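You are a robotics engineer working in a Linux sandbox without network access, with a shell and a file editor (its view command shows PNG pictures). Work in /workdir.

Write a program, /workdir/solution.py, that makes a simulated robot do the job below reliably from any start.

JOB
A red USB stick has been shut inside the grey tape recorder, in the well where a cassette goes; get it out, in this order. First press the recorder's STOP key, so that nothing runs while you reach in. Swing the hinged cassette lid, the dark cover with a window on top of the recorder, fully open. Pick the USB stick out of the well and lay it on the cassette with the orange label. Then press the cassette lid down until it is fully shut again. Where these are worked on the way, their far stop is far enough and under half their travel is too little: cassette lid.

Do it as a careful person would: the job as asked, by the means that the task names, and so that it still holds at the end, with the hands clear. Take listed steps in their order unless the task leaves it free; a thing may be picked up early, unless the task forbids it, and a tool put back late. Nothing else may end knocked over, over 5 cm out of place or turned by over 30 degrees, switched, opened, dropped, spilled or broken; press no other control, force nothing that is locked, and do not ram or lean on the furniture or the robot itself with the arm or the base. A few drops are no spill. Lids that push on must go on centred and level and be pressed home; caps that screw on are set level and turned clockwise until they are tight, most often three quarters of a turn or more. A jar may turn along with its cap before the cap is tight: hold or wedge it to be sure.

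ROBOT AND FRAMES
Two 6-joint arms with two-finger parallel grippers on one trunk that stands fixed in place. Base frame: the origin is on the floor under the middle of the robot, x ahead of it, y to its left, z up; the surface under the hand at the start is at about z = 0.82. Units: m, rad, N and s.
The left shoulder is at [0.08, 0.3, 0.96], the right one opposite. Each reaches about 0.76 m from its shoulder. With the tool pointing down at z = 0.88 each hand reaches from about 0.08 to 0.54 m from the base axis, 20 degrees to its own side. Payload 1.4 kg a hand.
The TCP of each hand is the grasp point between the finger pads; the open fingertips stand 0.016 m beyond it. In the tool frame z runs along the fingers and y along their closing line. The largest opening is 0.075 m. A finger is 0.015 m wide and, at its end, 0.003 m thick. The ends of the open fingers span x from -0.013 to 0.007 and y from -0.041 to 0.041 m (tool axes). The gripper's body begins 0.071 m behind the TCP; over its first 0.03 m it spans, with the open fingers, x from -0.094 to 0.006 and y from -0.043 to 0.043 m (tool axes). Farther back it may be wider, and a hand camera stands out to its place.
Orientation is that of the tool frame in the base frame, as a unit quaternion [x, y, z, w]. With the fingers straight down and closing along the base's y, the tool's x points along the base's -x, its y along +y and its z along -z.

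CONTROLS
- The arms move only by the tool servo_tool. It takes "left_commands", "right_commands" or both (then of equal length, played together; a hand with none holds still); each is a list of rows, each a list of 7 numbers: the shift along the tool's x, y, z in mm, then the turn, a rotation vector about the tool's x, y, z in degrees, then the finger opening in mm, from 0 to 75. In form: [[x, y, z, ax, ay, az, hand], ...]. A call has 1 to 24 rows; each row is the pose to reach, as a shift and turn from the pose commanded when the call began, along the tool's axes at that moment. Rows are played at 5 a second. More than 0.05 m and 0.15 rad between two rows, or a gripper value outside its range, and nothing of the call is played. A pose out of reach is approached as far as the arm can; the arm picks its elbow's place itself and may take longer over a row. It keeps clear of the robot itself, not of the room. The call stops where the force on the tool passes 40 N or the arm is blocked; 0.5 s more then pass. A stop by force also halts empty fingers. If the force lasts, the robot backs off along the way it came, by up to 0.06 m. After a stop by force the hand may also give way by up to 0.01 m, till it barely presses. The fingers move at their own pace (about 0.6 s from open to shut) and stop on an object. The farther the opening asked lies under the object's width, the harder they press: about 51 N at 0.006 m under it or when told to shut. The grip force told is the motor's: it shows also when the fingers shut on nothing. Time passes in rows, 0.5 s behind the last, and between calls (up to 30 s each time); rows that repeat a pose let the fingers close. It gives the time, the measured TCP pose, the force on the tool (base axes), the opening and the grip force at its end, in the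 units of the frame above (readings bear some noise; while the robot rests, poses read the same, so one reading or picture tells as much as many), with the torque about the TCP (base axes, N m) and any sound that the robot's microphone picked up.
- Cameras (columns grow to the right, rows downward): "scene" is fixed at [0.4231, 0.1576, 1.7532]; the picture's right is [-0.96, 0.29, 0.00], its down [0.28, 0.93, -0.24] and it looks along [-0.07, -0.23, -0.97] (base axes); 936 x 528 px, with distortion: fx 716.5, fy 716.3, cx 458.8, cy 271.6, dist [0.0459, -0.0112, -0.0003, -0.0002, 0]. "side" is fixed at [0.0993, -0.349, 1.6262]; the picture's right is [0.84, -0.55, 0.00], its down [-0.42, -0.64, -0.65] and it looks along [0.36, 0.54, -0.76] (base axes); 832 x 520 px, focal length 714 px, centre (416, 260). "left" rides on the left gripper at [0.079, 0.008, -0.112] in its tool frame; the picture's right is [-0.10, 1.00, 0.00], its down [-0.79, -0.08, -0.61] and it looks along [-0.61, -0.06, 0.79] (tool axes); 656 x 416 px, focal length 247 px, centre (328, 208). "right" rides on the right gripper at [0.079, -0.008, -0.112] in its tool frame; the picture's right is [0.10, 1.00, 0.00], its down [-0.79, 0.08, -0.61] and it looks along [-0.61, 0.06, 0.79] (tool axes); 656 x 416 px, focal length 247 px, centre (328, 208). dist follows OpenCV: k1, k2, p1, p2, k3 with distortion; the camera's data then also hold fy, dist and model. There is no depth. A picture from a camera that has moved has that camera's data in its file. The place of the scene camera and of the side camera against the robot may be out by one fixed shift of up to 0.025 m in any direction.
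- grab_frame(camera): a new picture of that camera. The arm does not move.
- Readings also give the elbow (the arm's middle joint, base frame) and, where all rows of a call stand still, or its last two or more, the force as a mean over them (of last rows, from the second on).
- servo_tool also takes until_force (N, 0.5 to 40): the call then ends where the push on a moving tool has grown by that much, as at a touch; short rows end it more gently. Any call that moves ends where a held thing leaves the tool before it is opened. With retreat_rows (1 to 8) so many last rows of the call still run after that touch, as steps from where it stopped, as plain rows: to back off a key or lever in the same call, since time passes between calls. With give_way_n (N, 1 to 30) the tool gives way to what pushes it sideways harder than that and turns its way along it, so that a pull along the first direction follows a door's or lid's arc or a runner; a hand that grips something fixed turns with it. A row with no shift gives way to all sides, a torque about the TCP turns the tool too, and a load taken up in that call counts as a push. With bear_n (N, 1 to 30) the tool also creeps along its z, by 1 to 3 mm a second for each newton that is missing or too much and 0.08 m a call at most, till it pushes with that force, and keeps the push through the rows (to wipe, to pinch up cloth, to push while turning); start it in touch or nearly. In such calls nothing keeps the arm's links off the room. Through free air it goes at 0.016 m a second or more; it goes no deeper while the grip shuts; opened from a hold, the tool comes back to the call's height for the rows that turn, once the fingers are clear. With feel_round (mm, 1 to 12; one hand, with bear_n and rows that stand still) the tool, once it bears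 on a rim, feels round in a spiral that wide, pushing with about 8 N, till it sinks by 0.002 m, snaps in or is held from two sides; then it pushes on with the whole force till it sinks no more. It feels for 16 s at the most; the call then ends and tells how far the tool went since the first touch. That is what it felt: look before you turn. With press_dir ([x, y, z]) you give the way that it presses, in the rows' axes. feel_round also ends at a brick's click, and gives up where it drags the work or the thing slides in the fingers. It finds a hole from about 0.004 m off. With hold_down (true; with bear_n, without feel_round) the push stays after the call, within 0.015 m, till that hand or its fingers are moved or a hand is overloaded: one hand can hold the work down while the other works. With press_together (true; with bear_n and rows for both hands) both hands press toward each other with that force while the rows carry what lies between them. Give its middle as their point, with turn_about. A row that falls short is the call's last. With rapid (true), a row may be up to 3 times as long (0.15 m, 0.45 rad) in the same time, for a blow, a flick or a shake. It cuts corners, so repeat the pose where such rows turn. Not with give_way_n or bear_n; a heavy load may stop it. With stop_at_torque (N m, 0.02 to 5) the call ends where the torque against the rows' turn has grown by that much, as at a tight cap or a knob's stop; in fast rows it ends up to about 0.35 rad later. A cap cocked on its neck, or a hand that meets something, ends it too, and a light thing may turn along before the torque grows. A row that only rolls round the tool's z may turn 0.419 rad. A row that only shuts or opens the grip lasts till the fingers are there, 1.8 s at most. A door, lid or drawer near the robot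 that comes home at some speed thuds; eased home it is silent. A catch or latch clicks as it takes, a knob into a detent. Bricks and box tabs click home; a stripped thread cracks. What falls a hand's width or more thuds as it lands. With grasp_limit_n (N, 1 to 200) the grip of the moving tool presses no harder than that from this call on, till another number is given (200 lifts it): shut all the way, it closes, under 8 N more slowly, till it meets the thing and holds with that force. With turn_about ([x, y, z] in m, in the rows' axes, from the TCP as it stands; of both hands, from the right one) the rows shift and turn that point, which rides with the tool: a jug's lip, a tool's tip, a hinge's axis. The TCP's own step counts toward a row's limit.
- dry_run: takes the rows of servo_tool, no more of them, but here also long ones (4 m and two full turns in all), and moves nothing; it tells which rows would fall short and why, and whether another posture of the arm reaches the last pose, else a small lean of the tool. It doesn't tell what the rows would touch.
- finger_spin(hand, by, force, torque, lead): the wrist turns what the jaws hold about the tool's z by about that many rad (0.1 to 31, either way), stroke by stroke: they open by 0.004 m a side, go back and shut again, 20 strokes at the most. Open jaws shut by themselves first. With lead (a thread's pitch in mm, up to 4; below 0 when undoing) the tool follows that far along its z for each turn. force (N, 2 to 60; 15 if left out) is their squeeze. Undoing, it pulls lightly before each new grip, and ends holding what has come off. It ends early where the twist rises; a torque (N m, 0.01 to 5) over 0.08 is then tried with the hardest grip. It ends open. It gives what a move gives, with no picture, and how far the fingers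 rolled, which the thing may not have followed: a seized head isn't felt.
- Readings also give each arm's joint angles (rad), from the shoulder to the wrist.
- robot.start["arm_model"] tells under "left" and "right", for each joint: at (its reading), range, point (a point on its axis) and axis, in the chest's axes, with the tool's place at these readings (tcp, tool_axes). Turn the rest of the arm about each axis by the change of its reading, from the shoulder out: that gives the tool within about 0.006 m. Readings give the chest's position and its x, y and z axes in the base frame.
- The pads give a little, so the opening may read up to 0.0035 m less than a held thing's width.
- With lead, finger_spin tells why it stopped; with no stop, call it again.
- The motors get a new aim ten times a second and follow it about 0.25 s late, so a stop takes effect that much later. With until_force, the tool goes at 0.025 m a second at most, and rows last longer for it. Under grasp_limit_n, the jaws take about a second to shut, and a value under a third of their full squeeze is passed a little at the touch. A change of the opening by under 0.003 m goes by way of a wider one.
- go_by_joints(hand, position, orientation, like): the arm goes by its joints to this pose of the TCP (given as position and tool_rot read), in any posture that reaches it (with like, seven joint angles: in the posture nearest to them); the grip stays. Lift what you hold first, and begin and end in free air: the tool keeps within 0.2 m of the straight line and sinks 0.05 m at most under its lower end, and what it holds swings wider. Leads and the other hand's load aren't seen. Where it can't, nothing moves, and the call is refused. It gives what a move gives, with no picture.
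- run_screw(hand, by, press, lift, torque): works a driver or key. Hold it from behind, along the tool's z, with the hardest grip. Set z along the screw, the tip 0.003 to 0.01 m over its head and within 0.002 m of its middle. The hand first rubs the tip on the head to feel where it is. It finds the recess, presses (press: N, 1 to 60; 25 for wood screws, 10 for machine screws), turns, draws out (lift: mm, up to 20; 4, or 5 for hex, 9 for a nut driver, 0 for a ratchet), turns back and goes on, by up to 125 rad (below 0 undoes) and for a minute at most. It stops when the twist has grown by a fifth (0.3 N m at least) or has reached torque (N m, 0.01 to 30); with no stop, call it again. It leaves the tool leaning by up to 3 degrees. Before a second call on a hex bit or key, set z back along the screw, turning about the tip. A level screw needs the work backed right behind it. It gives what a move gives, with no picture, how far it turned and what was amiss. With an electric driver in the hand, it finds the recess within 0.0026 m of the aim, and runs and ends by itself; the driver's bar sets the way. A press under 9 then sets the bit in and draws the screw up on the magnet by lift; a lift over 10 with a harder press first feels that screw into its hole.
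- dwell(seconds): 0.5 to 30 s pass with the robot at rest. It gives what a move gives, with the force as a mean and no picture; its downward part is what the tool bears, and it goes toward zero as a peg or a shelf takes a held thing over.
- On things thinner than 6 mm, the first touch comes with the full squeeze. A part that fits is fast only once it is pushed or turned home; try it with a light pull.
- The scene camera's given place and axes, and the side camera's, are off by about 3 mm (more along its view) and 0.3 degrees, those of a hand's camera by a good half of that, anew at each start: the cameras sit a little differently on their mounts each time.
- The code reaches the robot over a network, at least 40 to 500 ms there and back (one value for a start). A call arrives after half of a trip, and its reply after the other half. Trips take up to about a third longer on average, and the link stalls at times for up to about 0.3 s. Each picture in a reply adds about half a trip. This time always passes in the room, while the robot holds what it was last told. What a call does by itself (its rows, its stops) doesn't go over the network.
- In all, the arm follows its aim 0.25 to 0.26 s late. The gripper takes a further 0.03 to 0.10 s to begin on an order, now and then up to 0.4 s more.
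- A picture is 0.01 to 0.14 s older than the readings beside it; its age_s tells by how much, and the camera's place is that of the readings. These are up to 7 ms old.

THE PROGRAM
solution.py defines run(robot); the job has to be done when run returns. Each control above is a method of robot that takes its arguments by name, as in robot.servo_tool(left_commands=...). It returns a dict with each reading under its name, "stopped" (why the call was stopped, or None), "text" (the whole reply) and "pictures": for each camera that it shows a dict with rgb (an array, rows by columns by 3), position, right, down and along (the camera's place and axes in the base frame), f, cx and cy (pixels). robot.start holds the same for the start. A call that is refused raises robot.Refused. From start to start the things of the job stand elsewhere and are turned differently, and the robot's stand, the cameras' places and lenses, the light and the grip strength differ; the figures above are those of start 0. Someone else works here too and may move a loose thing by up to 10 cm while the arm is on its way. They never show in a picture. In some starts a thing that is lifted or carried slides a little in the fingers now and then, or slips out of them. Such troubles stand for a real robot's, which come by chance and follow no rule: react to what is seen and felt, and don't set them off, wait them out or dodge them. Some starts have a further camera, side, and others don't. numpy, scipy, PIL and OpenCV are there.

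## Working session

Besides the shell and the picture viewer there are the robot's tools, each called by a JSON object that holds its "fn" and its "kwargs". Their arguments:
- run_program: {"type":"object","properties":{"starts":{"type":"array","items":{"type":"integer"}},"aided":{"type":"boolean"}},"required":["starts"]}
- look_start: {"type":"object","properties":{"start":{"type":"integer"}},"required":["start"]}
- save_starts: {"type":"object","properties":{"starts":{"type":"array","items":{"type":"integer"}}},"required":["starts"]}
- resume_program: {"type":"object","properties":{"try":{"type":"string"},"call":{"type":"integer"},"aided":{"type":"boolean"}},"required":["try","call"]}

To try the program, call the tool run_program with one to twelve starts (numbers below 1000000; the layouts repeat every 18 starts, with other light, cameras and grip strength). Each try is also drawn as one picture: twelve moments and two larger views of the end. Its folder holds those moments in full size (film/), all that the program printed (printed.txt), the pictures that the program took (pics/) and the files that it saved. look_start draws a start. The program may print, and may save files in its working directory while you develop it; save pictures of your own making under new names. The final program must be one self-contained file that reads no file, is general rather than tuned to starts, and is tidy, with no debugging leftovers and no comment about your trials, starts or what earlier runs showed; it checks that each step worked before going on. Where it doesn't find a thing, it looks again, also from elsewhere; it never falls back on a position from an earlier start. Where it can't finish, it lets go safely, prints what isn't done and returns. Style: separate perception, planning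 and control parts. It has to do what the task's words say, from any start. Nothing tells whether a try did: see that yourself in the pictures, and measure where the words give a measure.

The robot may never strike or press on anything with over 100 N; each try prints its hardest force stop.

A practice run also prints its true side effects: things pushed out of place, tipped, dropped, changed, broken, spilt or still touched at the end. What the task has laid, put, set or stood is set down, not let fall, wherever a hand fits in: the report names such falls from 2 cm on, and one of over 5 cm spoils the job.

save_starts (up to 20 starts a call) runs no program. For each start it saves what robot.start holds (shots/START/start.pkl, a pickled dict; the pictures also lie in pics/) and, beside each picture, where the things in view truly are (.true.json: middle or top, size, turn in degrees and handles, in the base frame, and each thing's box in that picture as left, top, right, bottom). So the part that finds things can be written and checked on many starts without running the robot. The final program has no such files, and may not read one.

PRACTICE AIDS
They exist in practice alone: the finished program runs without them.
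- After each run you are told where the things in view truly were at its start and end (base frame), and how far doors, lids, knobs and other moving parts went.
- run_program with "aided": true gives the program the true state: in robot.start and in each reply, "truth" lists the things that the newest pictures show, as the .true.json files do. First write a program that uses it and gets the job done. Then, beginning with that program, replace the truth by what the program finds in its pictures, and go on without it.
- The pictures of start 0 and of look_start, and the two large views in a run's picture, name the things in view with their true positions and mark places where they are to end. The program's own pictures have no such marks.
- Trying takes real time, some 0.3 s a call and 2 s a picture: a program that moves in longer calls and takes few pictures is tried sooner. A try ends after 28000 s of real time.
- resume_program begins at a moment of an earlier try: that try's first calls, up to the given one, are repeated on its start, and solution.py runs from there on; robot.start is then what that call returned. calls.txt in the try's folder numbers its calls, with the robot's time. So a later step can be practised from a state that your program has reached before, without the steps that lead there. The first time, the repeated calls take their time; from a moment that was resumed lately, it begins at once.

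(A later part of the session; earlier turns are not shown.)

```bash
cd /workdir && cat src/c_perception.py
```

```text
# ======================================================================================
# Perception
# ======================================================================================

Fit = namedtuple("Fit", "pose share count")


def sample(image, pixels):
    """Values of an image at fractional pixels; zero outside of it."""
    shape = pixels.shape[:-1] + image.shape[2:]
    if not pixels.size:
        return np.zeros(shape, image.dtype)
    grid = np.ascontiguousarray(pixels, np.float32).reshape(-1, pixels.shape[-2], 2)
    return cv2.remap(image, grid, None, cv2.INTER_LINEAR).reshape(shape)


class View:
    """An undistorted picture with its camera's pose in the base frame."""

    def __init__(self, picture):
        axes = np.c_[picture["right"], picture["down"], picture["along"]]
        self.pose = pose(picture["position"], turn_of(axes))
        self.focal = np.array([picture["f"], picture.get("fy", picture["f"])])
        self.centre = np.array([picture["cx"], picture["cy"]]) - 0.5
        self.rgb = np.ascontiguousarray(picture["rgb"])
        if picture.get("dist") is not None:
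            lens = np.vstack([np.c_[np.diag(self.focal), self.centre], (0, 0, 1)])
            self.rgb = cv2.undistort(self.rgb, lens, np.array(picture["dist"], float))
        self.colour = cv2.GaussianBlur(self.rgb.astype(np.float32), (0, 0), 0.7)
        self.grey = self.colour[:, :, 1:].mean(2)
        self.free = np.ones(self.grey.shape, np.float32)

    def project(self, points):
        """Pixels of points that are given in the camera's frame."""
        return points[..., :2] / np.maximum(points[..., 2:], 1e-3) * self.focal + self.centre

    def rays(self, pixels):
        flat = (np.asarray(pixels, float) - self.centre) / self.focal
        return np.concatenate([flat, np.ones_like(flat[..., :1])], -1)

    def pixels(self, points):
        """Pixels of points that are given in the base frame."""
        return self.project(apply(inv(self.pose), points))

    def on_level(self, pixels, height):
        """Where the rays through these pixels meet a level plane."""
        rays = self.rays(pixels) @ self.pose[:3, :3].T
        eye = self.pose[:3, 3]
        return eye + rays * (height - eye[2]) / np.minimum(rays[..., 2:], -1e-3)

    def edge_pixels(self, placing, points, directions):
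        """Pixels and unit normals of edges of a thing whose pose in the camera is placing."""
        pixels = self.project(apply(placing, points))
        along = self.project(apply(placing, points + 1e-4 * directions)) - pixels
        return pixels, along[:, ::-1] * (-1, 1) / (norm(along, axis=1, keepdims=True) + 1e-12)

    def mask_gripper(self, mount, opening):
        """Leave out the pixels that show the hand on which this camera rides."""
        body = np.array([(x, y, z) for x, z in ((8, -60), (-90, -60), (8, -110))
                         for y in (-60, 60)]) * MM
        fingers = [on_finger(part, opening, side) for side in (-1, 1) for part in FINGER_PARTS]
        for part in fingers + [body]:
            corners = np.round(self.project(apply(inv(mount), part))).astype(np.int32)
            cv2.fillConvexPoly(self.free, cv2.convexHull(corners), 0)
        self.free = cv2.erode(self.free, np.ones((5, 5), np.uint8))


def calibrate_mount(views, mount, opening):
    """Refine a hand camera's pose in the tool frame from the outline of the open fingers."""
    logs = [np.log(cv2.GaussianBlur(view.colour, (0, 0), 0.7) + 8) for view in views]

    def strength(pixels, normals):
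        total = 0
        for log in logs:
            step = sample(log, pixels + normals) - sample(log, pixels - normals)
            light = step.mean(-1, keepdims=True)
            total += np.sqrt(np.abs(light[..., 0]) + 2 * norm(step - light, axis=-1))
        return total

    def placing(change):
        return inv(mount) @ pose(change[:3] * MM, change[3:])

    def misfit(change, targets, normals):
        pixels = views[0].project(apply(placing(change), points))
        return np.r_[((pixels - targets) * normals).sum(1), change / (6, 6, 6, 0.5, 0.5, 0.5)]

    points, directions = [], []
    for side in (-1, 1):
        corners = on_finger(FINGER_OUTLINE, opening, side)
        for a, b, count in zip(corners, corners[1:], (30, 5, 3, 20, 20)):
            points += [a + (b - a) * (k + 0.5) / count for k in range(count)]
            directions += [b - a] * count
    points, directions = np.array(points), np.array(directions)

    change = np.zeros(6)
    for reach in (None, 3, 2, 1.5):
        targets, normals = views[0].edge_pixels(placing(change), points, directions)
        if reach is None:
            shifts = np.mgrid[-13:14, -13:14].reshape(2, -1).T
            for finger in np.split(np.arange(len(points)), 2):
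                score = strength(targets[finger] + shifts[:, None], normals[finger]).mean(1)
                targets[finger] += shifts[score.argmax()]
        else:
            offsets = np.linspace(-reach, reach, 31)
            score = strength(targets + offsets[:, None, None] * normals, normals)
            targets += offsets[score.argmax(0), None] * normals
        change = least_squares(misfit, change, loss="cauchy" if reach else "linear", f_scale=0.6,
                               args=(targets, normals)).x
    return inv(placing(change))


def cast(boxes, origin, rays):
    """Depth and tone of the first box that each ray meets."""
    depth = np.full(len(rays), np.inf)
    tone = np.full(len(rays), BACKGROUND)
    for part in boxes:
        start, way = apply(inv(part.frame), origin), (rays @ part.frame[:3, :3]).T + 1e-12
        a, b = (part.low - start)[:, None] / way, (part.high - start)[:, None] / way
        near, far = np.minimum(a, b).max(0), np.maximum(a, b).min(0)
        hit = (near < far) & (near > 0) & (near < depth)
        depth[hit], tone[hit] = near[hit], part.tone
    return depth, tone


def box_edges(boxes, step=3 * MM):
    """Points along all edges of the boxes, and the edges' directions."""
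    points, directions = [], []
    for part in boxes:
        size = part.high - part.low
        for axis in range(3):
            count = int(size[axis] / step)
            shares = [np.roll(((k + 0.5) / count, u, v), axis)
                      for u in (0, 1) for v in (0, 1) for k in range(count)]
            points.append(apply(part.frame, part.low + np.reshape(shares, (-1, 3)) * size))
            directions.append(np.tile(part.frame[:3, axis], (len(shares), 1)))
    return np.vstack(points), np.vstack(directions)


def visible_edges(view, boxes, placing, edges):
    """The edge points that part two tones in this view: points, pixels, normals to the light."""
    pixels, normals = view.edge_pixels(placing, *edges)
    depth = apply(placing, edges[0])[:, 2]
    inside = (depth > 0.03) & (sample(view.free, pixels) > 0.99)
    points, pixels, normals, depth = (a[inside] for a in (edges[0], pixels, normals, depth))
    across = pixels + np.array([-2, -0.1, 0.1, 2])[:, None, None] * normals
    rays = view.rays(across).reshape(-1, 3) @ placing[:3, :3]
    met, tone = (a.reshape(4, -1) for a in cast(boxes, inv(placing)[:3, 3], rays))
    keep = ((met[1:3].min(0) > depth - 2 * MM) & (tone[0] == tone[1]) & (tone[2] == tone[3])
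            & (tone[1] != tone[2]))
    normals = normals * np.sign(tone[2] - tone[1])[:, None]
    return points[keep], pixels[keep], normals[keep]


def seek_edges(view, pixels, normals, reach):
    """Offsets along the normals to the nearest clear dark-to-light step, and where one is."""
    offsets = np.arange(-reach - 2, reach + 3)
    lines = pixels[:, None] + offsets[:, None] * normals[:, None]
    sideways = (normals[:, ::-1] * (-1, 1))[:, None]
    profile = sum(sample(view.grey, lines + k * sideways) for k in (-1, 0, 1)) / 3
    free = sample(view.free, lines) > 0.99
    slope = profile[:, 2:] - profile[:, :-2]
    contrast = (slope / (profile[:, 2:] + profile[:, :-2] + 10))[:, 1:-1]
    peak = ((slope[:, 1:-1] >= slope[:, 2:]) & (slope[:, 1:-1] > slope[:, :-2])
            & (contrast > 0.04) & free[:, 4:] & free[:, :-4])
    score = peak * np.minimum(contrast, 0.2) * np.exp(-0.5 * (offsets[2:-2] / reach) ** 2)
    rows, best = np.arange(len(pixels)), score.argmax(1)
    a, b, c = (slope[rows, best + k] for k in range(3))
    fraction = np.clip(0.5 * (a - c) / np.minimum(a - 2 * b + c, -1e-6), -0.5, 0.5)
    return offsets[best + 2] + fraction, score[rows, best] > 0


def fit_boxes(view, boxes, guess, reaches=(12, 8, 5, 3, 2), spread=(0.01, 4.0), edges=None):
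    """Move a thing's pose from guess till its edges lie on those of the picture.

    spread tells how far off the guess may be, in metres and degrees.
    """
    edges = box_edges(boxes) if edges is None else edges
    first = placing = inv(view.pose) @ guess
    prior = np.repeat(1 / np.array(spread), 3)
    for reach in reaches:
        points, pixels, normals = visible_edges(view, boxes, placing, edges)
        if len(points) < 20:
            return Fit(guess, 0.0, 0)
        offsets, found = seek_edges(view, pixels, normals, reach)
        targets = pixels + offsets[:, None] * normals
        pivot = pose(apply(placing, points.mean(0)))
        for tolerance in np.array([0.5, 0.5, 0.25, 0.25, 0.25]) * reach:
            seen = apply(placing, points)
            misfit = ((targets - view.project(seen)) * normals).sum(1)
            weight = found / (1 + (misfit / tolerance) ** 2) / reach
            slope = normals * view.focal / seen[:, 2:]
            slope = np.c_[slope, -(slope * seen[:, :2]).sum(1) / seen[:, 2]]
            slope = np.c_[slope, np.radians(np.cross(seen - pivot[:3, 3], slope))]
            back = inv(pivot) @ first @ inv(placing) @ pivot
            change = np.linalg.lstsq(
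                np.r_[slope * weight[:, None], np.diag(prior)],
                np.r_[misfit * weight, prior * np.r_[back[:3, 3], turn_of(back)]], rcond=None)[0]
            placing = pivot @ pose(change[:3], change[3:]) @ inv(pivot) @ placing
    good = found & (np.abs(misfit) < 1)
    return Fit(view.pose @ placing, good.mean(), int(good.sum()))


def colour_masks(view):
    """Masks of the red and of the orange pixels."""
    red, green, blue = np.moveaxis(np.log(view.colour + 4), -1, 0)
    warm, yellow = red - green, green - blue
    usable = (view.free > 0) & (view.colour[:, :, 0] > 35)
    return (usable & (warm > 0.55) & (yellow < 0.55 * warm),
            usable & (warm > 0.3) & (yellow > 0.9 * warm) & (warm + yellow > 1.05))


def blobs(view, mask, height, areas, gap=5):
    """Outlines of the mask's patches, laid on a level plane, whose area lies within areas."""
    closed = cv2.morphologyEx(mask.astype(np.uint8), cv2.MORPH_CLOSE, np.ones((gap, gap), np.uint8))
    for contour in cv2.findContours(closed, cv2.RETR_EXTERNAL, cv2.CHAIN_APPROX_SIMPLE)[0]:
        outline = view.on_level(cv2.convexHull(contour)[:, 0], height)
        if areas[0] < cv2.contourArea(outline[:, :2].astype(np.float32)) < areas[1]:
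            yield outline


def outline_shape(outline):
    """Middle, direction of the long axis (degrees) and length and width of a level outline."""
    m = cv2.moments(cv2.convexHull((outline[:, :2] / MM).astype(np.float32)))
    spreads, axes = np.linalg.eigh(np.array([[m["mu20"], m["mu11"]], [m["mu11"], m["mu02"]]]))
    middle = np.array([m["m10"] / m["m00"] * MM, m["m01"] / m["m00"] * MM, outline[0, 2]])
    size = np.sqrt(12 * np.abs(spreads[::-1]) / m["m00"]) * MM
    return middle, np.degrees(np.arctan2(axes[1, 1], axes[0, 1])), size


def best_guesses(view, boxes, guesses, count):
    """Those guesses of a thing's pose where the picture is most like the tones of its top."""
    half = np.max([part.high for part in boxes], 0) * 1.1
    grid = np.mgrid[-1:1:56j, -1:1:34j, 0:1].reshape(3, -1).T * half
    depth, tones = cast(boxes, 10 * UP, grid / 10 - UP)
    grid[:, 2] = np.where(np.isfinite(depth), 10 - depth, 0)
    light = np.log(view.grey + 4)

    def likeness(guess):
        pixels = view.pixels(apply(guess, grid))
        shown = sample(view.free, pixels) > 0.99
        if shown.mean() < 0.25:
            return -1.0
        a, b = (x[shown] - x[shown].mean() for x in (sample(light, pixels), tones))
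        return a @ b / (norm(a) * norm(b) + 1e-9) * shown.mean() ** 0.25

    return sorted(guesses, key=likeness, reverse=True)[:count]


def best_fit(fits, least_share, least_count):
    fits = [fit for fit in fits if fit.share >= least_share and fit.count >= least_count]
    return max(fits, key=lambda fit: fit.share * fit.count, default=None)


def levelled(view, seen, height):
    """The level pose at this height that looks like the pose seen."""
    middle, back, front = view.on_level(
        view.pixels(apply(seen, [(0, 0, 0), (-0.05, 0, 0), (0.05, 0, 0)])), height)
    return pose(middle, (0, 0, np.degrees(np.arctan2(*(front - back)[1::-1]))))


def fit_recorder(view, guess, lid_angle):
    return fit_boxes(view, BODY_BOXES + lid_boxes(lid_angle), guess, edges=box_edges(BODY_BOXES))


def find_recorder(view, lid_angle, expected=None):
    """The recorder's fit: near the expected pose, or else around any patch like its red key."""
    fits = [] if expected is None else [fit_recorder(view, expected, lid_angle)]
    if not best_fit(fits, 0.62, 120):
        height = TABLE_Z + RECORDER_HEIGHT + RECORD_KEY[2]
        guesses = [pose(outline_shape(key)[0], (0, 0, yaw)) @ pose(-RECORD_KEY)
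                   for key in blobs(view, colour_masks(view)[0], height, (1.5e-4, 16e-4))
                   for yaw in range(0, 360, 3)]
        fits += [fit_recorder(view, guess, lid_angle)
                 for guess in best_guesses(view, BODY_BOXES + lid_boxes(lid_angle), guesses, 3)]
    return best_fit(fits, 0.45, 80)


def find_cassette(view):
    """The fit of the cassette with the orange label."""
    orange = colour_masks(view)[1]
    guesses = []
    for band in blobs(view, orange, TABLE_Z + CASSETTE_HEIGHT, (1.5e-4, 40e-4)):
        middle = outline_shape(band)[0]
        guesses += [pose(middle, (0, 0, yaw)) @ pose((along, 0, 0) - BAND_CENTRE)
                    for yaw in range(0, 360, 6) for along in np.linspace(-38, 38, 9) * MM]
    band = np.array([(x, y, 0) for x in (-43, -34, 34, 43) for y in range(-6, 12, 3)]) * MM
    fits = []
    for guess in best_guesses(view, CASSETTE_BOXES, guesses, 4):
        fit = fit_boxes(view, CASSETTE_BOXES, guess, (8, 5, 3, 2, 2))
        pixels = view.pixels(apply(fit.pose, band))
        if sample(orange.astype(np.float32), pixels).sum() > 0.4 * sample(view.free, pixels).sum():
            fits.append(fit)
    return best_fit(fits, 0.4, 50)


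def measure_lid(view, recorder):
    """The lid's angle in degrees, or None where its edges aren't seen."""
    placing = inv(view.pose) @ recorder

    def support(angle, reach):
        lid = lid_boxes(angle)
        _, pixels, normals = visible_edges(view, BODY_BOXES + lid, placing, box_edges(lid, 4 * MM))
        offsets, found = seek_edges(view, pixels, normals, 2 * reach)
        return (found / (1 + (offsets / reach) ** 2)).sum() / (len(pixels) + 20)

    rough = max(np.arange(0, LID_TRAVEL + 1, 2.5), key=lambda angle: support(angle, 2))
    angles = np.unique(np.clip(rough + np.arange(-3, 3.1, 0.5), 0, LID_TRAVEL))
    shares = [support(angle, 1) for angle in angles]
    return float(angles[np.argmax(shares)]) if max(shares) > 0.25 else None


def find_sticks(view, supports):
    """Poses of the red things of the stick's size that lie on the table or on these boxes."""
    eye, half = view.pose[:3, 3], STICK_BODY.high[2] / 2
    sticks = []
    for patch in blobs(view, colour_masks(view)[0], TABLE_Z, (2e-4, 80e-4)):
        pixels = view.pixels(patch)
        ray = outline_shape(patch)[0] - eye
        met = cast(supports, eye - half * UP, ray[None])[0][0]
        floor = max(TABLE_Z, eye[2] - half + min(met, 2) * ray[2])
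        middle, yaw, size = outline_shape(view.on_level(pixels, floor + half))
        stick = pose(middle - half * UP, (0, 0, yaw))
        for _ in range(4):
            drawn = view.pixels(apply(stick, corners_of(STICK_BODY)))
            drawn_middle, drawn_yaw, drawn_size = outline_shape(view.on_level(drawn, floor + half))
            turn = (yaw - drawn_yaw + 90) % 180 - 90
            stick = shifted(stick, middle - drawn_middle) @ pose(turn=(0, 0, turn))
        if np.all(np.abs(size / drawn_size - 1) < (0.22, 0.35)):
            sticks.append(stick)
    return sticks
```

```bash
cd /workdir && cat src/d_planning.py src/e_control.py
```

```text
# ======================================================================================
# Planning
# ======================================================================================

HOVER = 25 * MM
LID_LIFTED = 48.0


class Unfinished(Exception):
    """The job can't go on."""


class ArmModel:
    """Kinematics of one arm, to tell which tool poses it reaches."""

    def __init__(self, start, side):
        model = start["arm_model"][side]
        chest = pose(start["chest position"], turn_of(np.array(start["chest axes"]).T))
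        self.rest = np.array(model["at"])
        self.points = apply(chest, model["point"])
        self.axes = np.array(model["axis"]) @ chest[:3, :3].T
        self.tool = chest @ pose(model["tcp"], turn_of(np.array(model["tool_axes"]).T))
        self.range = np.array(model["range"])

    def forward(self, angles):
        """The tool's pose, and a point and the direction of each joint's axis."""
        turns = Rotation.from_rotvec(self.axes * (angles - self.rest)[:, None]).as_matrix()
        chain, points, axes = np.eye(4), [], []
        for point, axis, turn in zip(self.points, self.axes, turns):
            points.append(apply(chain, point))
            axes.append(chain[:3, :3] @ axis)
            chain = chain @ np.vstack([np.c_[turn, point - turn @ point], (0, 0, 0, 1)])
        return chain @ self.tool, np.array(points), np.array(axes)

    def reaches(self, target, margin=0.1):
        """Whether the arm gets there with every joint margin (rad) short of its limits."""
        low, high = self.range.T
        room = np.minimum(margin, (high - low) / 2)
        angles = self.rest.copy()
        for _ in range(40):
            tool, points, axes = self.forward(angles)
            error = np.r_[(target - tool)[:3, 3], 0.2 * np.radians(turn_of(target @ inv(tool)))]
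            if norm(error) < 3e-4:
                return True
            slope = np.c_[np.cross(axes, tool[:3, 3] - points), 0.2 * axes]
            change = slope @ np.linalg.solve(slope.T @ slope + 1e-4 * np.eye(6), error)
            change *= min(1, 0.4 / np.abs(change).max())
            angles = np.clip(angles + change, low + room, high - room)
        return False


def tool_pose(point, heading=0.0, tilt=0.0, roll=0.0, at=FINGERTIP):
    """The tool pose that has the tool's point `at` on `point`.

    The fingers point down, are rolled about the vertical, and lean by tilt towards heading.
    """
    return (pose(point, (0, 0, heading)) @ pose(turn=(0, -tilt, 0)) @ pose(turn=(0, 0, roll))
            @ pose(turn=(0, 180, 0)) @ pose(-np.asarray(at)))


def filled(corners, step=12 * MM):
    """Points along all lines between these corners."""
    return np.vstack([np.linspace(a, b, 2 + int(norm(b - a) / step))
                      for a, b in itertools.combinations(corners, 2)])


def hand_hull(mount, opening, with_tips):
    """Points that fill the gripper and its camera, in the tool frame."""
    camera = corners_of(box((-16, 16), (-16, 16), (-28, 6), DARK, mount))
    stalk = np.array([mount[:3, 3], (0, 0, -0.11)])
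    body = corners_of(box((-94, 6), (-43, 43), (-110, -71), DARK))
    fingers = [on_finger(part, opening, side) for side in (-1, 1) for part in FINGER_PARTS]
    points = np.vstack([filled(part) for part in (camera, stalk, body, *fingers)])
    return points if with_tips else points[points[:, 2] < -25 * MM]


def clearance(points, obstacles):
    """The least distance from these points to the table or one of the boxes."""
    gaps = [points[:, 2].min() - TABLE_Z]
    for part in obstacles:
        local = apply(inv(part.frame), points)
        gaps.append(norm(local - np.clip(local, part.low, part.high), axis=1).min())
    return min(gaps)


def plan_route(arm, hull, start, goal, obstacles):
    """Waypoints of a low route to the goal that keeps the hull off the obstacles, or None."""
    def at_height(tool, height):
        return shifted(tool, UP * (height - tool[2, 3]))

    routes = [[goal]]
    for height in max(start[2, 3], goal[2, 3]) + np.arange(0, 0.13, 0.02):
        routes += [[at_height(start, height), goal], [at_height(goal, height), goal],
                   [at_height(start, height), at_height(goal, height), goal]]
    at_ends = min(clearance(apply(tool, hull), obstacles) for tool in (start, goal))
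    for wanted in (16 * MM, 8 * MM):
        for route in routes:
            path = [tool for a, b in zip([start] + route, route)
                    for tool in steps_between(a, b, 15 * MM)]
            if (all(clearance(apply(tool, hull), obstacles) > min(wanted, at_ends - MM) for tool in path)
                    and all(arm.reaches(tool, 0.0) for tool in path[::-2])):
                return route
    return None


def least_tilted(arm, poses_for, least):
    """The poses that poses_for(tilt) gives for the smallest tilt at which all are in reach."""
    for tilt in np.arange(least, 56, 2.5):
        poses = poses_for(tilt)
        if all(arm.reaches(tool) for tool in poses):
            return poses
    raise Unfinished("the recorder is out of reach")


def plan_overview(arm, recorder):
    """Where the hand's camera sees the keys, the well and the lid at any angle."""
    return least_tilted(arm, lambda tilt: [recorder @ tool_pose((-0.075, 0, 0.085), 0, tilt)], 25)[0]


def plan_key_press(arm, recorder):
    """The pose above the STOP key and the one on it."""
    return least_tilted(arm, lambda tilt: [recorder @ tool_pose(STOP_KEY + UP * height, 0, tilt)
                                           for height in (HOVER, 0)], 10)


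def plan_lid_lift(arm, recorder, angle):
    """The pose above the lid's tab, then those that pinch its sides and raise it half-way."""
    tab, pad = np.array([-50.5, 0, 9]) * MM, np.array([0, 0, 12.5]) * MM

    def poses_for(tilt):
        arc = [recorder @ tool_pose(apply(lid_frame(a), tab), 0, tilt, at=pad)
               for a in np.linspace(angle, LID_LIFTED, 11)]
        return [shifted(arc[0], UP * HOVER)] + arc

    return least_tilted(arm, poses_for, 25)


def plan_lid_push(arm, recorder, angle):
    """The pose before the half-open lid, then those that push its rim on to the far stop."""
    rim, finger = np.array([-42, 0, 1]) * MM, np.array([-14.5, 0, 4]) * MM

    def poses_for(tilt):
        arc = [tool_pose(apply(lid_frame(a), rim), 0, tilt, at=finger)
               for a in np.linspace(angle, LID_TRAVEL, 13)]
        return [recorder @ tool for tool in [shifted(arc[0], (-0.025, 0, 0))] + arc]

    return least_tilted(arm, poses_for, 37.5)


def plan_lid_shut(arm, recorder, angle):
    """Poses that reach over the lid's rim, draw it forward and end on top of the shut lid."""
    rim, corner = np.array([-42, 0, 9.3]) * MM, np.array([6.5, 0, 15]) * MM

    def poses_for(most):
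        def behind(a, shift=(0, 0, 0)):
            tilt = most - 12 * (1 - a / LID_TRAVEL) ** 2
            slope = np.radians(min(a, 90 - tilt))
            overlap = (11 + 6 * a / LID_TRAVEL) * MM * np.array([np.cos(slope), 0, -np.sin(slope)])
            return recorder @ tool_pose(apply(lid_frame(a), rim) + overlap + shift, 0, tilt, at=corner)

        gap = 7 * MM * lid_frame(angle)[:3, 2]
        return ([behind(angle, (-0.045, 0, 0.038)), behind(angle, (-0.007, 0, 0.032)),
                 behind(angle, gap)] + [behind(a) for a in np.arange(angle, 6, -6)] + [behind(0)])

    return least_tilted(arm, poses_for, 35)


def workable(hand, tool, obstacles):
    """Whether the hand can come down to this pose from above, touching only with its tips."""
    return (clearance(apply(tool, hand.upper_hull), obstacles) > 7 * MM
            and hand.arm.reaches(shifted(tool, UP * (HOVER + 10 * MM))) and hand.arm.reaches(tool))


def plan_grasp(hand, stick, recorder, obstacles):
    """The pose that takes the stick across its width, or None."""
    local = inv(recorder) @ stick
    along = 0.0
    if in_well(local[:3, 3]):
        between_spindles = (np.array([0, 3 * MM, 0]) - local[:3, 3]) @ local[:3, 0]
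        along = np.clip(between_spindles, -10 * MM, 10 * MM)
    point = apply(stick, (along, 0, 0))
    outward = point - hand.arm.points[0]
    lean_axis = stick[:3, 0] * np.sign(np.cross(outward, UP) @ stick[:3, 0])
    headings = yaw_of(stick) + (np.array([0, 180]) if stick[:3, 0] @ outward > 0 else np.array([180, 0]))
    for lean, heading, tilt in itertools.product((2, 6, 12, 20), headings, (28, 20, 36, 10, 44, 0, 50)):
        tool = pose(point, lean * lean_axis) @ tool_pose((0, 0, 0), heading, tilt)
        if workable(hand, tool, obstacles):
            return tool
    return None


def plan_lay(hand, spot, obstacles, most_slant=22):
    """The pose that sets the held stick down on the spot, level and along its x if it can be."""
    level_tilt = np.degrees(np.arctan2(-hand.held[0, 2], -hand.held[2, 2]))
    outward = np.degrees(np.arctan2(*(spot[:3, 3] - hand.arm.points[0])[1::-1]))

    def cost(choice):
        swing, slant = choice
        askew = abs((outward + swing - yaw_of(spot) + 90) % 180 - 90)
        return abs(slant) + 0.05 * askew + 0.03 * abs(swing)

    choices = itertools.product(range(-60, 61, 15), range(-most_slant, most_slant + 1, 2))
    for swing, slant in sorted(choices, key=cost):
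        tool = tool_pose(spot[:3, 3], outward + swing, level_tilt + slant)
        if workable(hand, tool, obstacles):
            return tool
    return None


# ======================================================================================
# Control
# ======================================================================================

WIDE = 75 * MM
ASTRIDE_TAB = 58 * MM
ASTRIDE_STICK = 33 * MM


class Slipped(Exception):
    """The stick has left the fingers."""


class Hand:
    """One arm with its camera. Its poses are the readings less the error last seen in them."""

    def __init__(self, robot, side):
        self.robot, self.side = robot, side
        self.arm = ArmModel(robot.start, side)
        self.height_error, self.turn_error = 0.0, np.eye(3)
        self._read(robot.start)
        self.command, self.grip = self.reading, self.opening
        self.parking = shifted(self.reading, (-0.07, 0 if side == "left" else -0.1, 0.08))
        self.open_views = [View(robot.start["pictures"][side])]
        self.given_mount = self.mount = inv(self.reading) @ self.open_views[0].pose
        self.upper_hull = hand_hull(self.mount, ASTRIDE_STICK, with_tips=False)
        self.held = None  # the stick's pose in the tool frame
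        self.clicks = 0

    def _read(self, reply):
        turn = Rotation.from_quat(reply[self.side + "_tool_rot"]).as_rotvec(degrees=True)
        self.reading = pose(reply[self.side + "_position"], turn)
        self.force = np.array(reply[self.side + "_ft_force"])
        self.opening = reply[self.side + "_opening"]

    @property
    def pose(self):
        true = shifted(self.reading, UP * self.height_error)
        true[:3, :3] = self.turn_error @ true[:3, :3]
        return true

    def _as_read(self, true):
        read = shifted(true, -UP * self.height_error)
        read[:3, :3] = self.turn_error.T @ read[:3, :3]
        return read

    def hull(self, opening):
        points = hand_hull(self.mount, opening, with_tips=True)
        if self.held is None:
            return points
        return np.vstack([points, apply(self.held, filled(corners_of(STICK_HULL)))])

    def look(self):
        view = View(self.robot.grab_frame(camera=self.side)["pictures"][self.side])
        if self.opening > WIDE - MM and len(self.open_views) < 5:
            self.open_views.append(view)
            self.mount = calibrate_mount(self.open_views, self.given_mount, WIDE)
        view.pose = self.pose @ self.mount
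        view.mask_gripper(self.mount, self.opening)
        return view

    def anchor(self, view, seen, height, yaw):
        """Learn the readings' error from a thing that lies level at this height and yaw.

        Corrects the view's pose too, and gives the thing's pose.
        """
        thing = pose((*seen[:2, 3], height), (0, 0, yaw))
        true = thing @ inv(seen) @ self.pose
        self.height_error = true[2, 3] - self.reading[2, 3]
        self.turn_error = true[:3, :3] @ self.reading[:3, :3].T
        view.pose = self.pose @ self.mount
        return shifted(thing, (self.pose - true)[:3, 3])

    def play(self, commands, grip=None, **options):
        """Send commanded poses as rows; gives the last reply."""
        self.grip = float(np.clip(self.grip if grip is None else grip, 0, WIDE))
        for first in range(0, len(commands), 24):
            batch = commands[first:first + 24]
            rows = [np.r_[change[:3, 3] / MM, turn_of(change), round(self.grip / MM, 2)].tolist()
                    for change in inv(self.command) @ np.array(batch)]
            reply = self.robot.servo_tool(**{self.side + "_commands": rows}, **options)
            self._read(reply)
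            self.clicks += "click" in str(reply.get("heard"))
            cut_short = reply["stopped"] or distance(self.reading, batch[-1]) > 28 * MM
            self.command = self.reading if cut_short else batch[-1]
            if self.held is not None and self.opening < 4 * MM:
                self.held = None
                raise Slipped
            if cut_short:
                break
        return reply

    def follow(self, targets, grip=None, step=25 * MM):
        commands = [self.command]
        for target in targets:
            commands += steps_between(commands[-1], self._as_read(target), step)
        self.play(commands[1:], grip)

    def nudge(self, shift, step=6 * MM):
        self.play(steps_between(self.command, shifted(self.command, shift), step))

    def set_grip(self, opening, force=30):
        self.play([self.command], opening, grasp_limit_n=force)

    def settle(self, target, tolerance=1.2 * MM, tries=6):
        """Lead the command past the joints' friction till the tool is at the target."""
        for _ in range(tries):
            error = (target - self.pose)[:3, 3]
            if norm(error) < tolerance or distance(self.command, self.reading) > 14 * MM:
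                break
            self.nudge(0.8 * error)

    def touch_down(self, target, early=7 * MM, late=5 * MM):
        """Sink towards the target in small steps till the tool stalls; tells whether it did.

        A touch is looked for from `early` above the target to `late` below it.
        """
        step = 2 * MM
        above = shifted(target, UP * (early + 2 * MM))
        if self.pose[2, 3] > above[2, 3]:
            self.settle(above, 2 * MM, 4)
        heights = [self.pose[2, 3]]
        while heights[-1] > target[2, 3] - late:
            self.nudge((*np.clip(0.5 * (target - self.pose)[:2, 3], -step, step), -step))
            heights.append(self.pose[2, 3])
            pressing = self.reading[2, 3] - self.command[2, 3] > 7 * MM
            if len(heights) > 3 and heights[-4] - heights[-1] < step and pressing:
                return True
        return False
```

```bash
cd /workdir && cat src/f_job.py dev/logtail.py
```

```text
# ======================================================================================
# The job
# ======================================================================================

LID_OPEN, LID_SHUT = 102.0, 1.0
RECORDER_Z = TABLE_Z + RECORDER_HEIGHT
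CASSETTE_Z = TABLE_Z + CASSETTE_HEIGHT


class Workplace:
    """What is known of the things, and the looks and free moves that keep it up to date."""

    def __init__(self, robot):
        self.robot = robot
        self.left, self.right = self.hands = Hand(robot, "left"), Hand(robot, "right")
        self.fixed_cameras = [name for name in ("scene", "side") if name in robot.start["pictures"]]
        self.recorder = self.cassette = None
        self.lid_angle = 0.0

    def obstacles(self):
        return [] if self.recorder is None else placed(recorder_hull(self.lid_angle), self.recorder)

    def travel(self, hand, goal, grip=None):
        """Move through free air; tells whether the hand got there."""
        hull = hand.hull(hand.opening if grip is None else grip)
        for _ in range(3):
            route = plan_route(hand.arm, hull, hand.pose, goal, self.obstacles())
            if route is None:
                return False
            hand.follow(route, grip)
            if distance(hand.pose, goal) < 15 * MM:
                return True
        return False

    def park(self, hand):
        if distance(hand.pose, hand.parking) > 20 * MM:
            self.travel(hand, hand.parking)

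    def fixed_views(self):
        for name in self.fixed_cameras:
            yield View(self.robot.grab_frame(camera=name)["pictures"][name])

    def all_views(self):
        """Views from ever more places: the fixed cameras, these past parked arms, the hands."""
        if any(distance(hand.pose, hand.parking) > 20 * MM for hand in self.hands):
            yield from self.fixed_views()
        for hand in self.hands:
            self.park(hand)
        yield from self.fixed_views()
        for hand, inward in zip(self.hands, (-1, 1)):
            for reach, heading in ((0.3, 15), (0.3, 45), (0.3, 70), (0.44, 55), (0.42, 35)):
                ahead = apply(pose(turn=(0, 0, inward * heading)), (reach, 0, 0))
                point = np.r_[(hand.arm.points[0] + ahead)[:2], TABLE_Z + 0.15]
                if self.travel(hand, tool_pose(point, inward * heading, 150 * (reach - 0.27))):
                    yield hand.look()
            self.park(hand)

    def search(self, name, find):
        for view in self.all_views():
            found = find(view)
            if found is not None:
                self.park(self.right)
                return view, found
        raise Unfinished(f"the {name} is nowhere to be seen")

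    def search_recorder(self):
        view, fit = self.search("recorder", lambda view: find_recorder(view, self.lid_angle))
        self.recorder = levelled(view, fit.pose, RECORDER_Z)

    def search_cassette(self):
        view, fit = self.search("orange cassette", find_cassette)
        self.cassette = levelled(view, fit.pose, CASSETTE_Z)

    def sight_recorder(self, hand, view):
        """Place the hand against the recorder from its view; tells whether that shows it."""
        fit = find_recorder(view, self.lid_angle, self.recorder)
        if fit:
            as_it_stood = abs(yaw_of(inv(self.recorder) @ fit.pose)) < 8
            yaw = yaw_of(self.recorder if as_it_stood else fit.pose)
            self.recorder = hand.anchor(view, fit.pose, RECORDER_Z, yaw)
        return bool(fit)

    def sight_cassette(self, hand, view):
        fit = find_cassette(view)
        if fit:
            self.cassette = hand.anchor(view, fit.pose, CASSETTE_Z, yaw_of(fit.pose))
        return bool(fit)

    def sight_stick(self, view, near, within):
        """The stick's pose, if this view shows it close enough to a point."""
        supports = placed(BODY_BOXES, self.recorder) + placed(CASSETTE_BOXES, self.cassette)
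        key = apply(self.recorder, RECORD_KEY)
        sticks = [stick for stick in find_sticks(view, supports)
                  if norm((stick[:3, 3] - near)[:2]) < within and norm(stick[:3, 3] - key) > 15 * MM]
        return min(sticks, key=lambda stick: norm(stick[:3, 3] - near), default=None)

    def approach_recorder(self, plan, grip):
        """Bring the left hand to the first of plan()'s poses, planned anew from what it sees.

        Gives the poses and the view from there.
        """
        hand = self.left
        for _ in range(5):
            self.travel(hand, plan()[0], grip)
            view = hand.look()
            if not self.sight_recorder(hand, view):
                self.search_recorder()
                continue
            poses = plan()
            if distance(hand.pose, poses[0]) < 18 * MM:
                return poses, view
        raise Unfinished("the hand doesn't get to its place at the recorder")

    def inspect_lid(self):
        """Measure the lid's angle; gives the view."""
        for shift in ((0, 0, 0), (-0.03, 0.03, 0), (-0.03, -0.03, 0)):
            _, view = self.approach_recorder(
                lambda: [plan_overview(self.left.arm, self.recorder @ pose(shift))], WIDE)
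            angle = measure_lid(view, self.recorder)
            if angle is not None:
                self.lid_angle = angle
                return view
        raise Unfinished("the lid can't be made out")


def press_stop(place):
    hand = place.left
    place.inspect_lid()
    for _ in range(3):
        (above, key), _ = place.approach_recorder(lambda: plan_key_press(hand.arm, place.recorder), 0)
        hand.follow([above])
        before = hand.clicks
        if hand.touch_down(key) and hand.clicks == before:
            hand.nudge(-UP * 6 * MM)
        clicked = hand.clicks > before and norm((hand.pose - key)[:2, 3]) < 8 * MM
        hand.follow([above], step=10 * MM)
        if clicked:
            return
    raise Unfinished("the STOP key doesn't click")


def lift_lid(place):
    """Pinch the tab's sides lightly, so that it pivots between the pads, and raise the lid."""
    hand = place.left
    (above, pinch, *arc), _ = place.approach_recorder(
        lambda: plan_lid_lift(hand.arm, place.recorder, place.lid_angle), ASTRIDE_TAB)
    hand.follow([shifted(pinch, UP * 12 * MM)], step=8 * MM)
    hand.settle(shifted(pinch, UP * 10 * MM), 2 * MM, 3)
    hand.settle(pinch)
    hand.set_grip(0, force=6)
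    if 30 * MM < hand.opening < 42 * MM:
        hand.follow(arc, step=8 * MM)
        place.lid_angle = LID_LIFTED
    hand.set_grip(ASTRIDE_TAB)
    hand.follow([hand.pose @ pose((0, 0, -HOVER))], step=10 * MM)


def push_lid(place, beyond):
    """Push the half-open lid to its far stop, with a finger on either side of the tab."""
    hand = place.left
    (before, *arc), _ = place.approach_recorder(
        lambda: plan_lid_push(hand.arm, place.recorder, place.lid_angle), ASTRIDE_TAB)
    forward = place.recorder[:3, 0]
    hand.follow([before] + arc, step=8 * MM)
    hand.settle(shifted(arc[-1], forward * beyond), tries=3)
    place.lid_angle = LID_TRAVEL
    hand.follow([shifted(arc[-1], -forward * 0.04)], step=12 * MM)


def open_lid(place):
    for attempt in range(7):
        if place.lid_angle < 30:
            lift_lid(place)
        elif place.lid_angle < LID_OPEN:
            push_lid(place, beyond=attempt * MM)
        place.inspect_lid()
        if place.lid_angle >= LID_OPEN:
            return
    raise Unfinished(f"the lid stays at {place.lid_angle:.0f} degrees")


def shut_lid(place):
    hand = place.left
    place.inspect_lid()
    for attempt in range(4):
        *arc, shut = plan_lid_shut(hand.arm, place.recorder, place.lid_angle)
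        place.travel(hand, arc[0], ASTRIDE_TAB)
        hand.follow(arc[:3], step=10 * MM)
        hand.settle(arc[2], 2.5 * MM, 3)
        hand.follow(arc[2:], step=9 * MM)
        if hand.touch_down(shut):
            hand.nudge(-UP * (3 + 3 * attempt) * MM)
        place.lid_angle = 0.0
        hand.follow([shifted(shut, UP * HOVER)], step=10 * MM)
        place.inspect_lid()
        if place.lid_angle <= LID_SHUT:
            return
    raise Unfinished(f"the lid stays at {place.lid_angle:.0f} degrees")


def pick_stick(place, hand, stick):
    """Take the stick and lift it; tells whether the hand holds it."""
    for _ in range(4):
        grasp = plan_grasp(hand, stick, place.recorder, place.obstacles())
        if grasp is None or not place.travel(hand, shifted(grasp, UP * HOVER), ASTRIDE_STICK):
            return False
        view = hand.look()
        place.sight_recorder(hand, view) or place.sight_cassette(hand, view)
        stick = place.sight_stick(view, stick[:3, 3], 0.12)
        if stick is None:
            return False
        grasp = plan_grasp(hand, stick, place.recorder, place.obstacles())
        if grasp is not None and distance(hand.pose, shifted(grasp, UP * HOVER)) < 12 * MM:
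            break
    else:
        return False
    hand.follow([shifted(grasp, UP * 17 * MM)], step=8 * MM)
    hand.settle(shifted(grasp, UP * 15 * MM), 2 * MM, 3)
    hand.touch_down(grasp)
    hand.nudge(UP * 3 * MM)
    hand.set_grip(0, force=25)
    if 6 * MM < hand.opening < 24 * MM:
        hand.held = inv(hand.pose) @ stick
    else:
        hand.set_grip(ASTRIDE_STICK)
    hand.follow([shifted(hand.pose, UP * (HOVER + 10 * MM))], step=8 * MM)
    return hand.held is not None


def set_down(hand, lay):
    """Lower the held stick till it rests, let go and draw back."""
    hand.follow([shifted(lay, UP * 20 * MM)], step=8 * MM)
    hand.touch_down(lay, early=12 * MM, late=8 * MM)
    if hand.pose[2, 3] > lay[2, 3] + 3 * MM:
        hand.set_grip(0, force=4)  # a light hold lets a slanting stick pivot flat
        hand.touch_down(lay, early=12 * MM)
    hand.nudge(UP * 3 * MM)
    hand.held = None
    hand.set_grip(ASTRIDE_STICK)
    hand.follow([shifted(hand.pose, UP * (HOVER + 10 * MM))], step=8 * MM)


def lay_on_cassette(place, hand):
    """Carry the stick to the cassette and lay it there; False where that is out of reach."""
    for _ in range(6):
        lay = plan_lay(hand, place.cassette, place.obstacles())
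        if lay is None or not place.travel(hand, shifted(lay, UP * (HOVER + 10 * MM))):
            return False
        if not place.sight_cassette(hand, hand.look()):
            place.search_cassette()
            continue
        miss = place.cassette[:3, 3] - apply(lay, FINGERTIP)
        if norm(miss) < 15 * MM:
            set_down(hand, shifted(lay, miss))
            return True
    return False


def on_cassette(place, stick):
    return np.all(np.abs((inv(place.cassette) @ stick)[:2, 3]) < (25 * MM, 17 * MM))


def move_stick(place):
    last_seen = place.recorder[:3, 3]
    hand = place.left
    for _ in range(8):
        view = hand.look()
        place.sight_cassette(hand, view) if _ else None
        stick = place.sight_stick(view, last_seen, 0.15)
        if stick is None:
            _, stick = place.search("USB stick", lambda view: place.sight_stick(view, last_seen, 0.2))
        if on_cassette(place, stick):
            return
        try:
            if pick_stick(place, hand, stick) and not lay_on_cassette(place, hand):
                raise Unfinished("the cassette is out of reach")
        except Slipped:
            print("The stick slipped out of the fingers.")
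        last_seen = hand.pose[:3, 3]
    raise Unfinished("the stick doesn't stay on the cassette")


def run(robot):
    steps = [("press STOP", press_stop), ("open the lid", open_lid),
             ("lay the stick on the cassette", move_stick), ("shut the lid", shut_lid)]
    place = Workplace(robot)
    try:
        for hand in place.hands:
            hand.follow([shifted(hand.pose, UP * 0.05), hand.parking])
        place.search_recorder()
        place.search_cassette()
        while steps:
            steps[0][1](place)
            print("Done:", steps.pop(0)[0])
    except (Unfinished, robot.Refused) as reason:
        print(f"Not done: {', '.join(name for name, _ in steps)} ({reason}).")
    place.park(place.left)

import pickle
np.set_printoptions(precision=1,suppress=True,linewidth=200)
LOG=[]; TXT=[]
def say(*a): TXT.append(' '.join(str(x) for x in a))
_print=print
def print(*a): say(*a); _print(*a)
def PP(m): return None if m is None else (str(m[:3,3]*1000)+' %.0f'%yaw_of(m))
class _Rob:
    def __init__(s,r): s._r=r
    def __getattr__(s,k): return getattr(s._r,k)
    def servo_tool(s,**k):
        r=s._r.servo_tool(**k); s.last=r; return r
    def grab_frame(s,camera):
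        r=s._r.grab_frame(camera=camera)
        T={t['name']:t for t in r.get('truth') or []}
        say('PIC',sum(e['kind']=='pic' for e in LOG),camera,*[(n[:3],T[n]['centre'],T[n].get('yaw'),T[n].get('tilt')) if n!='cassette lid' else T[n]['now'] for n in('cassette lid','usb stick','tape recorder','orange cassette') if n in T])
        LOG.append(dict(kind='pic',cam=camera,c=r['pictures'][camera],truth=T)); return r
_play=Hand.play
def _p(s,commands,grip=None,**o):
    try: return _play(s,commands,grip,**o)
    finally:
        r=s.robot.last
        extra=[l for l in r['text'].split('\n') if not l.startswith(('left_','right_','left joints allow','right joints allow','chest','clock'))]
        LOG.append(dict(kind='go',hand=s.side,cmd=s.command,reading=s.reading,pose=s.pose,r={k:v for k,v in r.items() if k!='pictures'}))
        say(' ' if not(extra or r['stopped']) else '!',s.side[0],r['clock'],len(commands),apply(s.pose,FINGERTIP)*1000,'lag',(s.reading-s.command)[:3,3]*1000,'f',np.array(r[s.side+'_ft_force']),'op',round(s.opening*1000,1),r[s.side+'_grip_force'],r['stopped'] or '',extra or '')
Hand.play=_p
_look=Hand.look
def _l(s,*a,**k):
    m=s.mount; v=_look(s,*a,**k); [e for e in LOG if e['kind']=='pic'][-1].update(reading=s.reading,pose=s.pose,mount=s.mount,opening=s.opening)
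    if m is not s.mount: say('mount',(s.given_mount@inv(s.mount))[:3,3]*1000,turn_of(s.given_mount@inv(s.mount)))
    return v
Hand.look=_l
def _wrap(ns,name,fmt):
    f=ns[name] if isinstance(ns,dict) else getattr(ns,name)
    def g(*a,**k):
        r=f(*a,**k); say(name,fmt(r,*a)); return r
    if isinstance(ns,dict): ns[name]=g
    else: setattr(ns,name,g)
_G=globals()
for _n in('find_recorder','find_cassette'): _wrap(_G,_n,lambda r,*a: r and (PP(r.pose),round(float(r.share),2),r.count))
_wrap(_G,'measure_lid',lambda r,*a:r)
_wrap(_G,'find_sticks',lambda r,*a:[PP(x) for x in r])
_wrap(_G,'plan_route',lambda r,*a:r and len(r))
for _n in('plan_grasp','plan_lay'): _wrap(_G,_n,lambda r,*a: None if r is None else (str(apply(r,FINGERTIP)*1000),'tilt %.0f'%np.degrees(np.arccos(-r[2,2])),'head %.0f'%((yaw_of(r))%360-180)))
_wrap(Hand,'anchor',lambda r,s,*a:(PP(r),round(float(s.height_error)*1000,1),str(turn_of(s.turn_error))))
_wrap(Hand,'touch_down',lambda r,s,t,*a:(r,str((s.pose-t)[:3,3]*1000)))
_wrap(Hand,'settle',lambda r,s,t,*a:str((s.pose-t)[:3,3]*1000))
_wrap(Hand,'set_grip',lambda r,s,*a:round(s.opening*1000,1))
_run=run
def run(robot):
    try: _run(_Rob(robot))
    finally:
        pickle.dump(LOG,open('log.pkl','wb')); open('log.txt','w').write('\n'.join(TXT)+'\n')
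```

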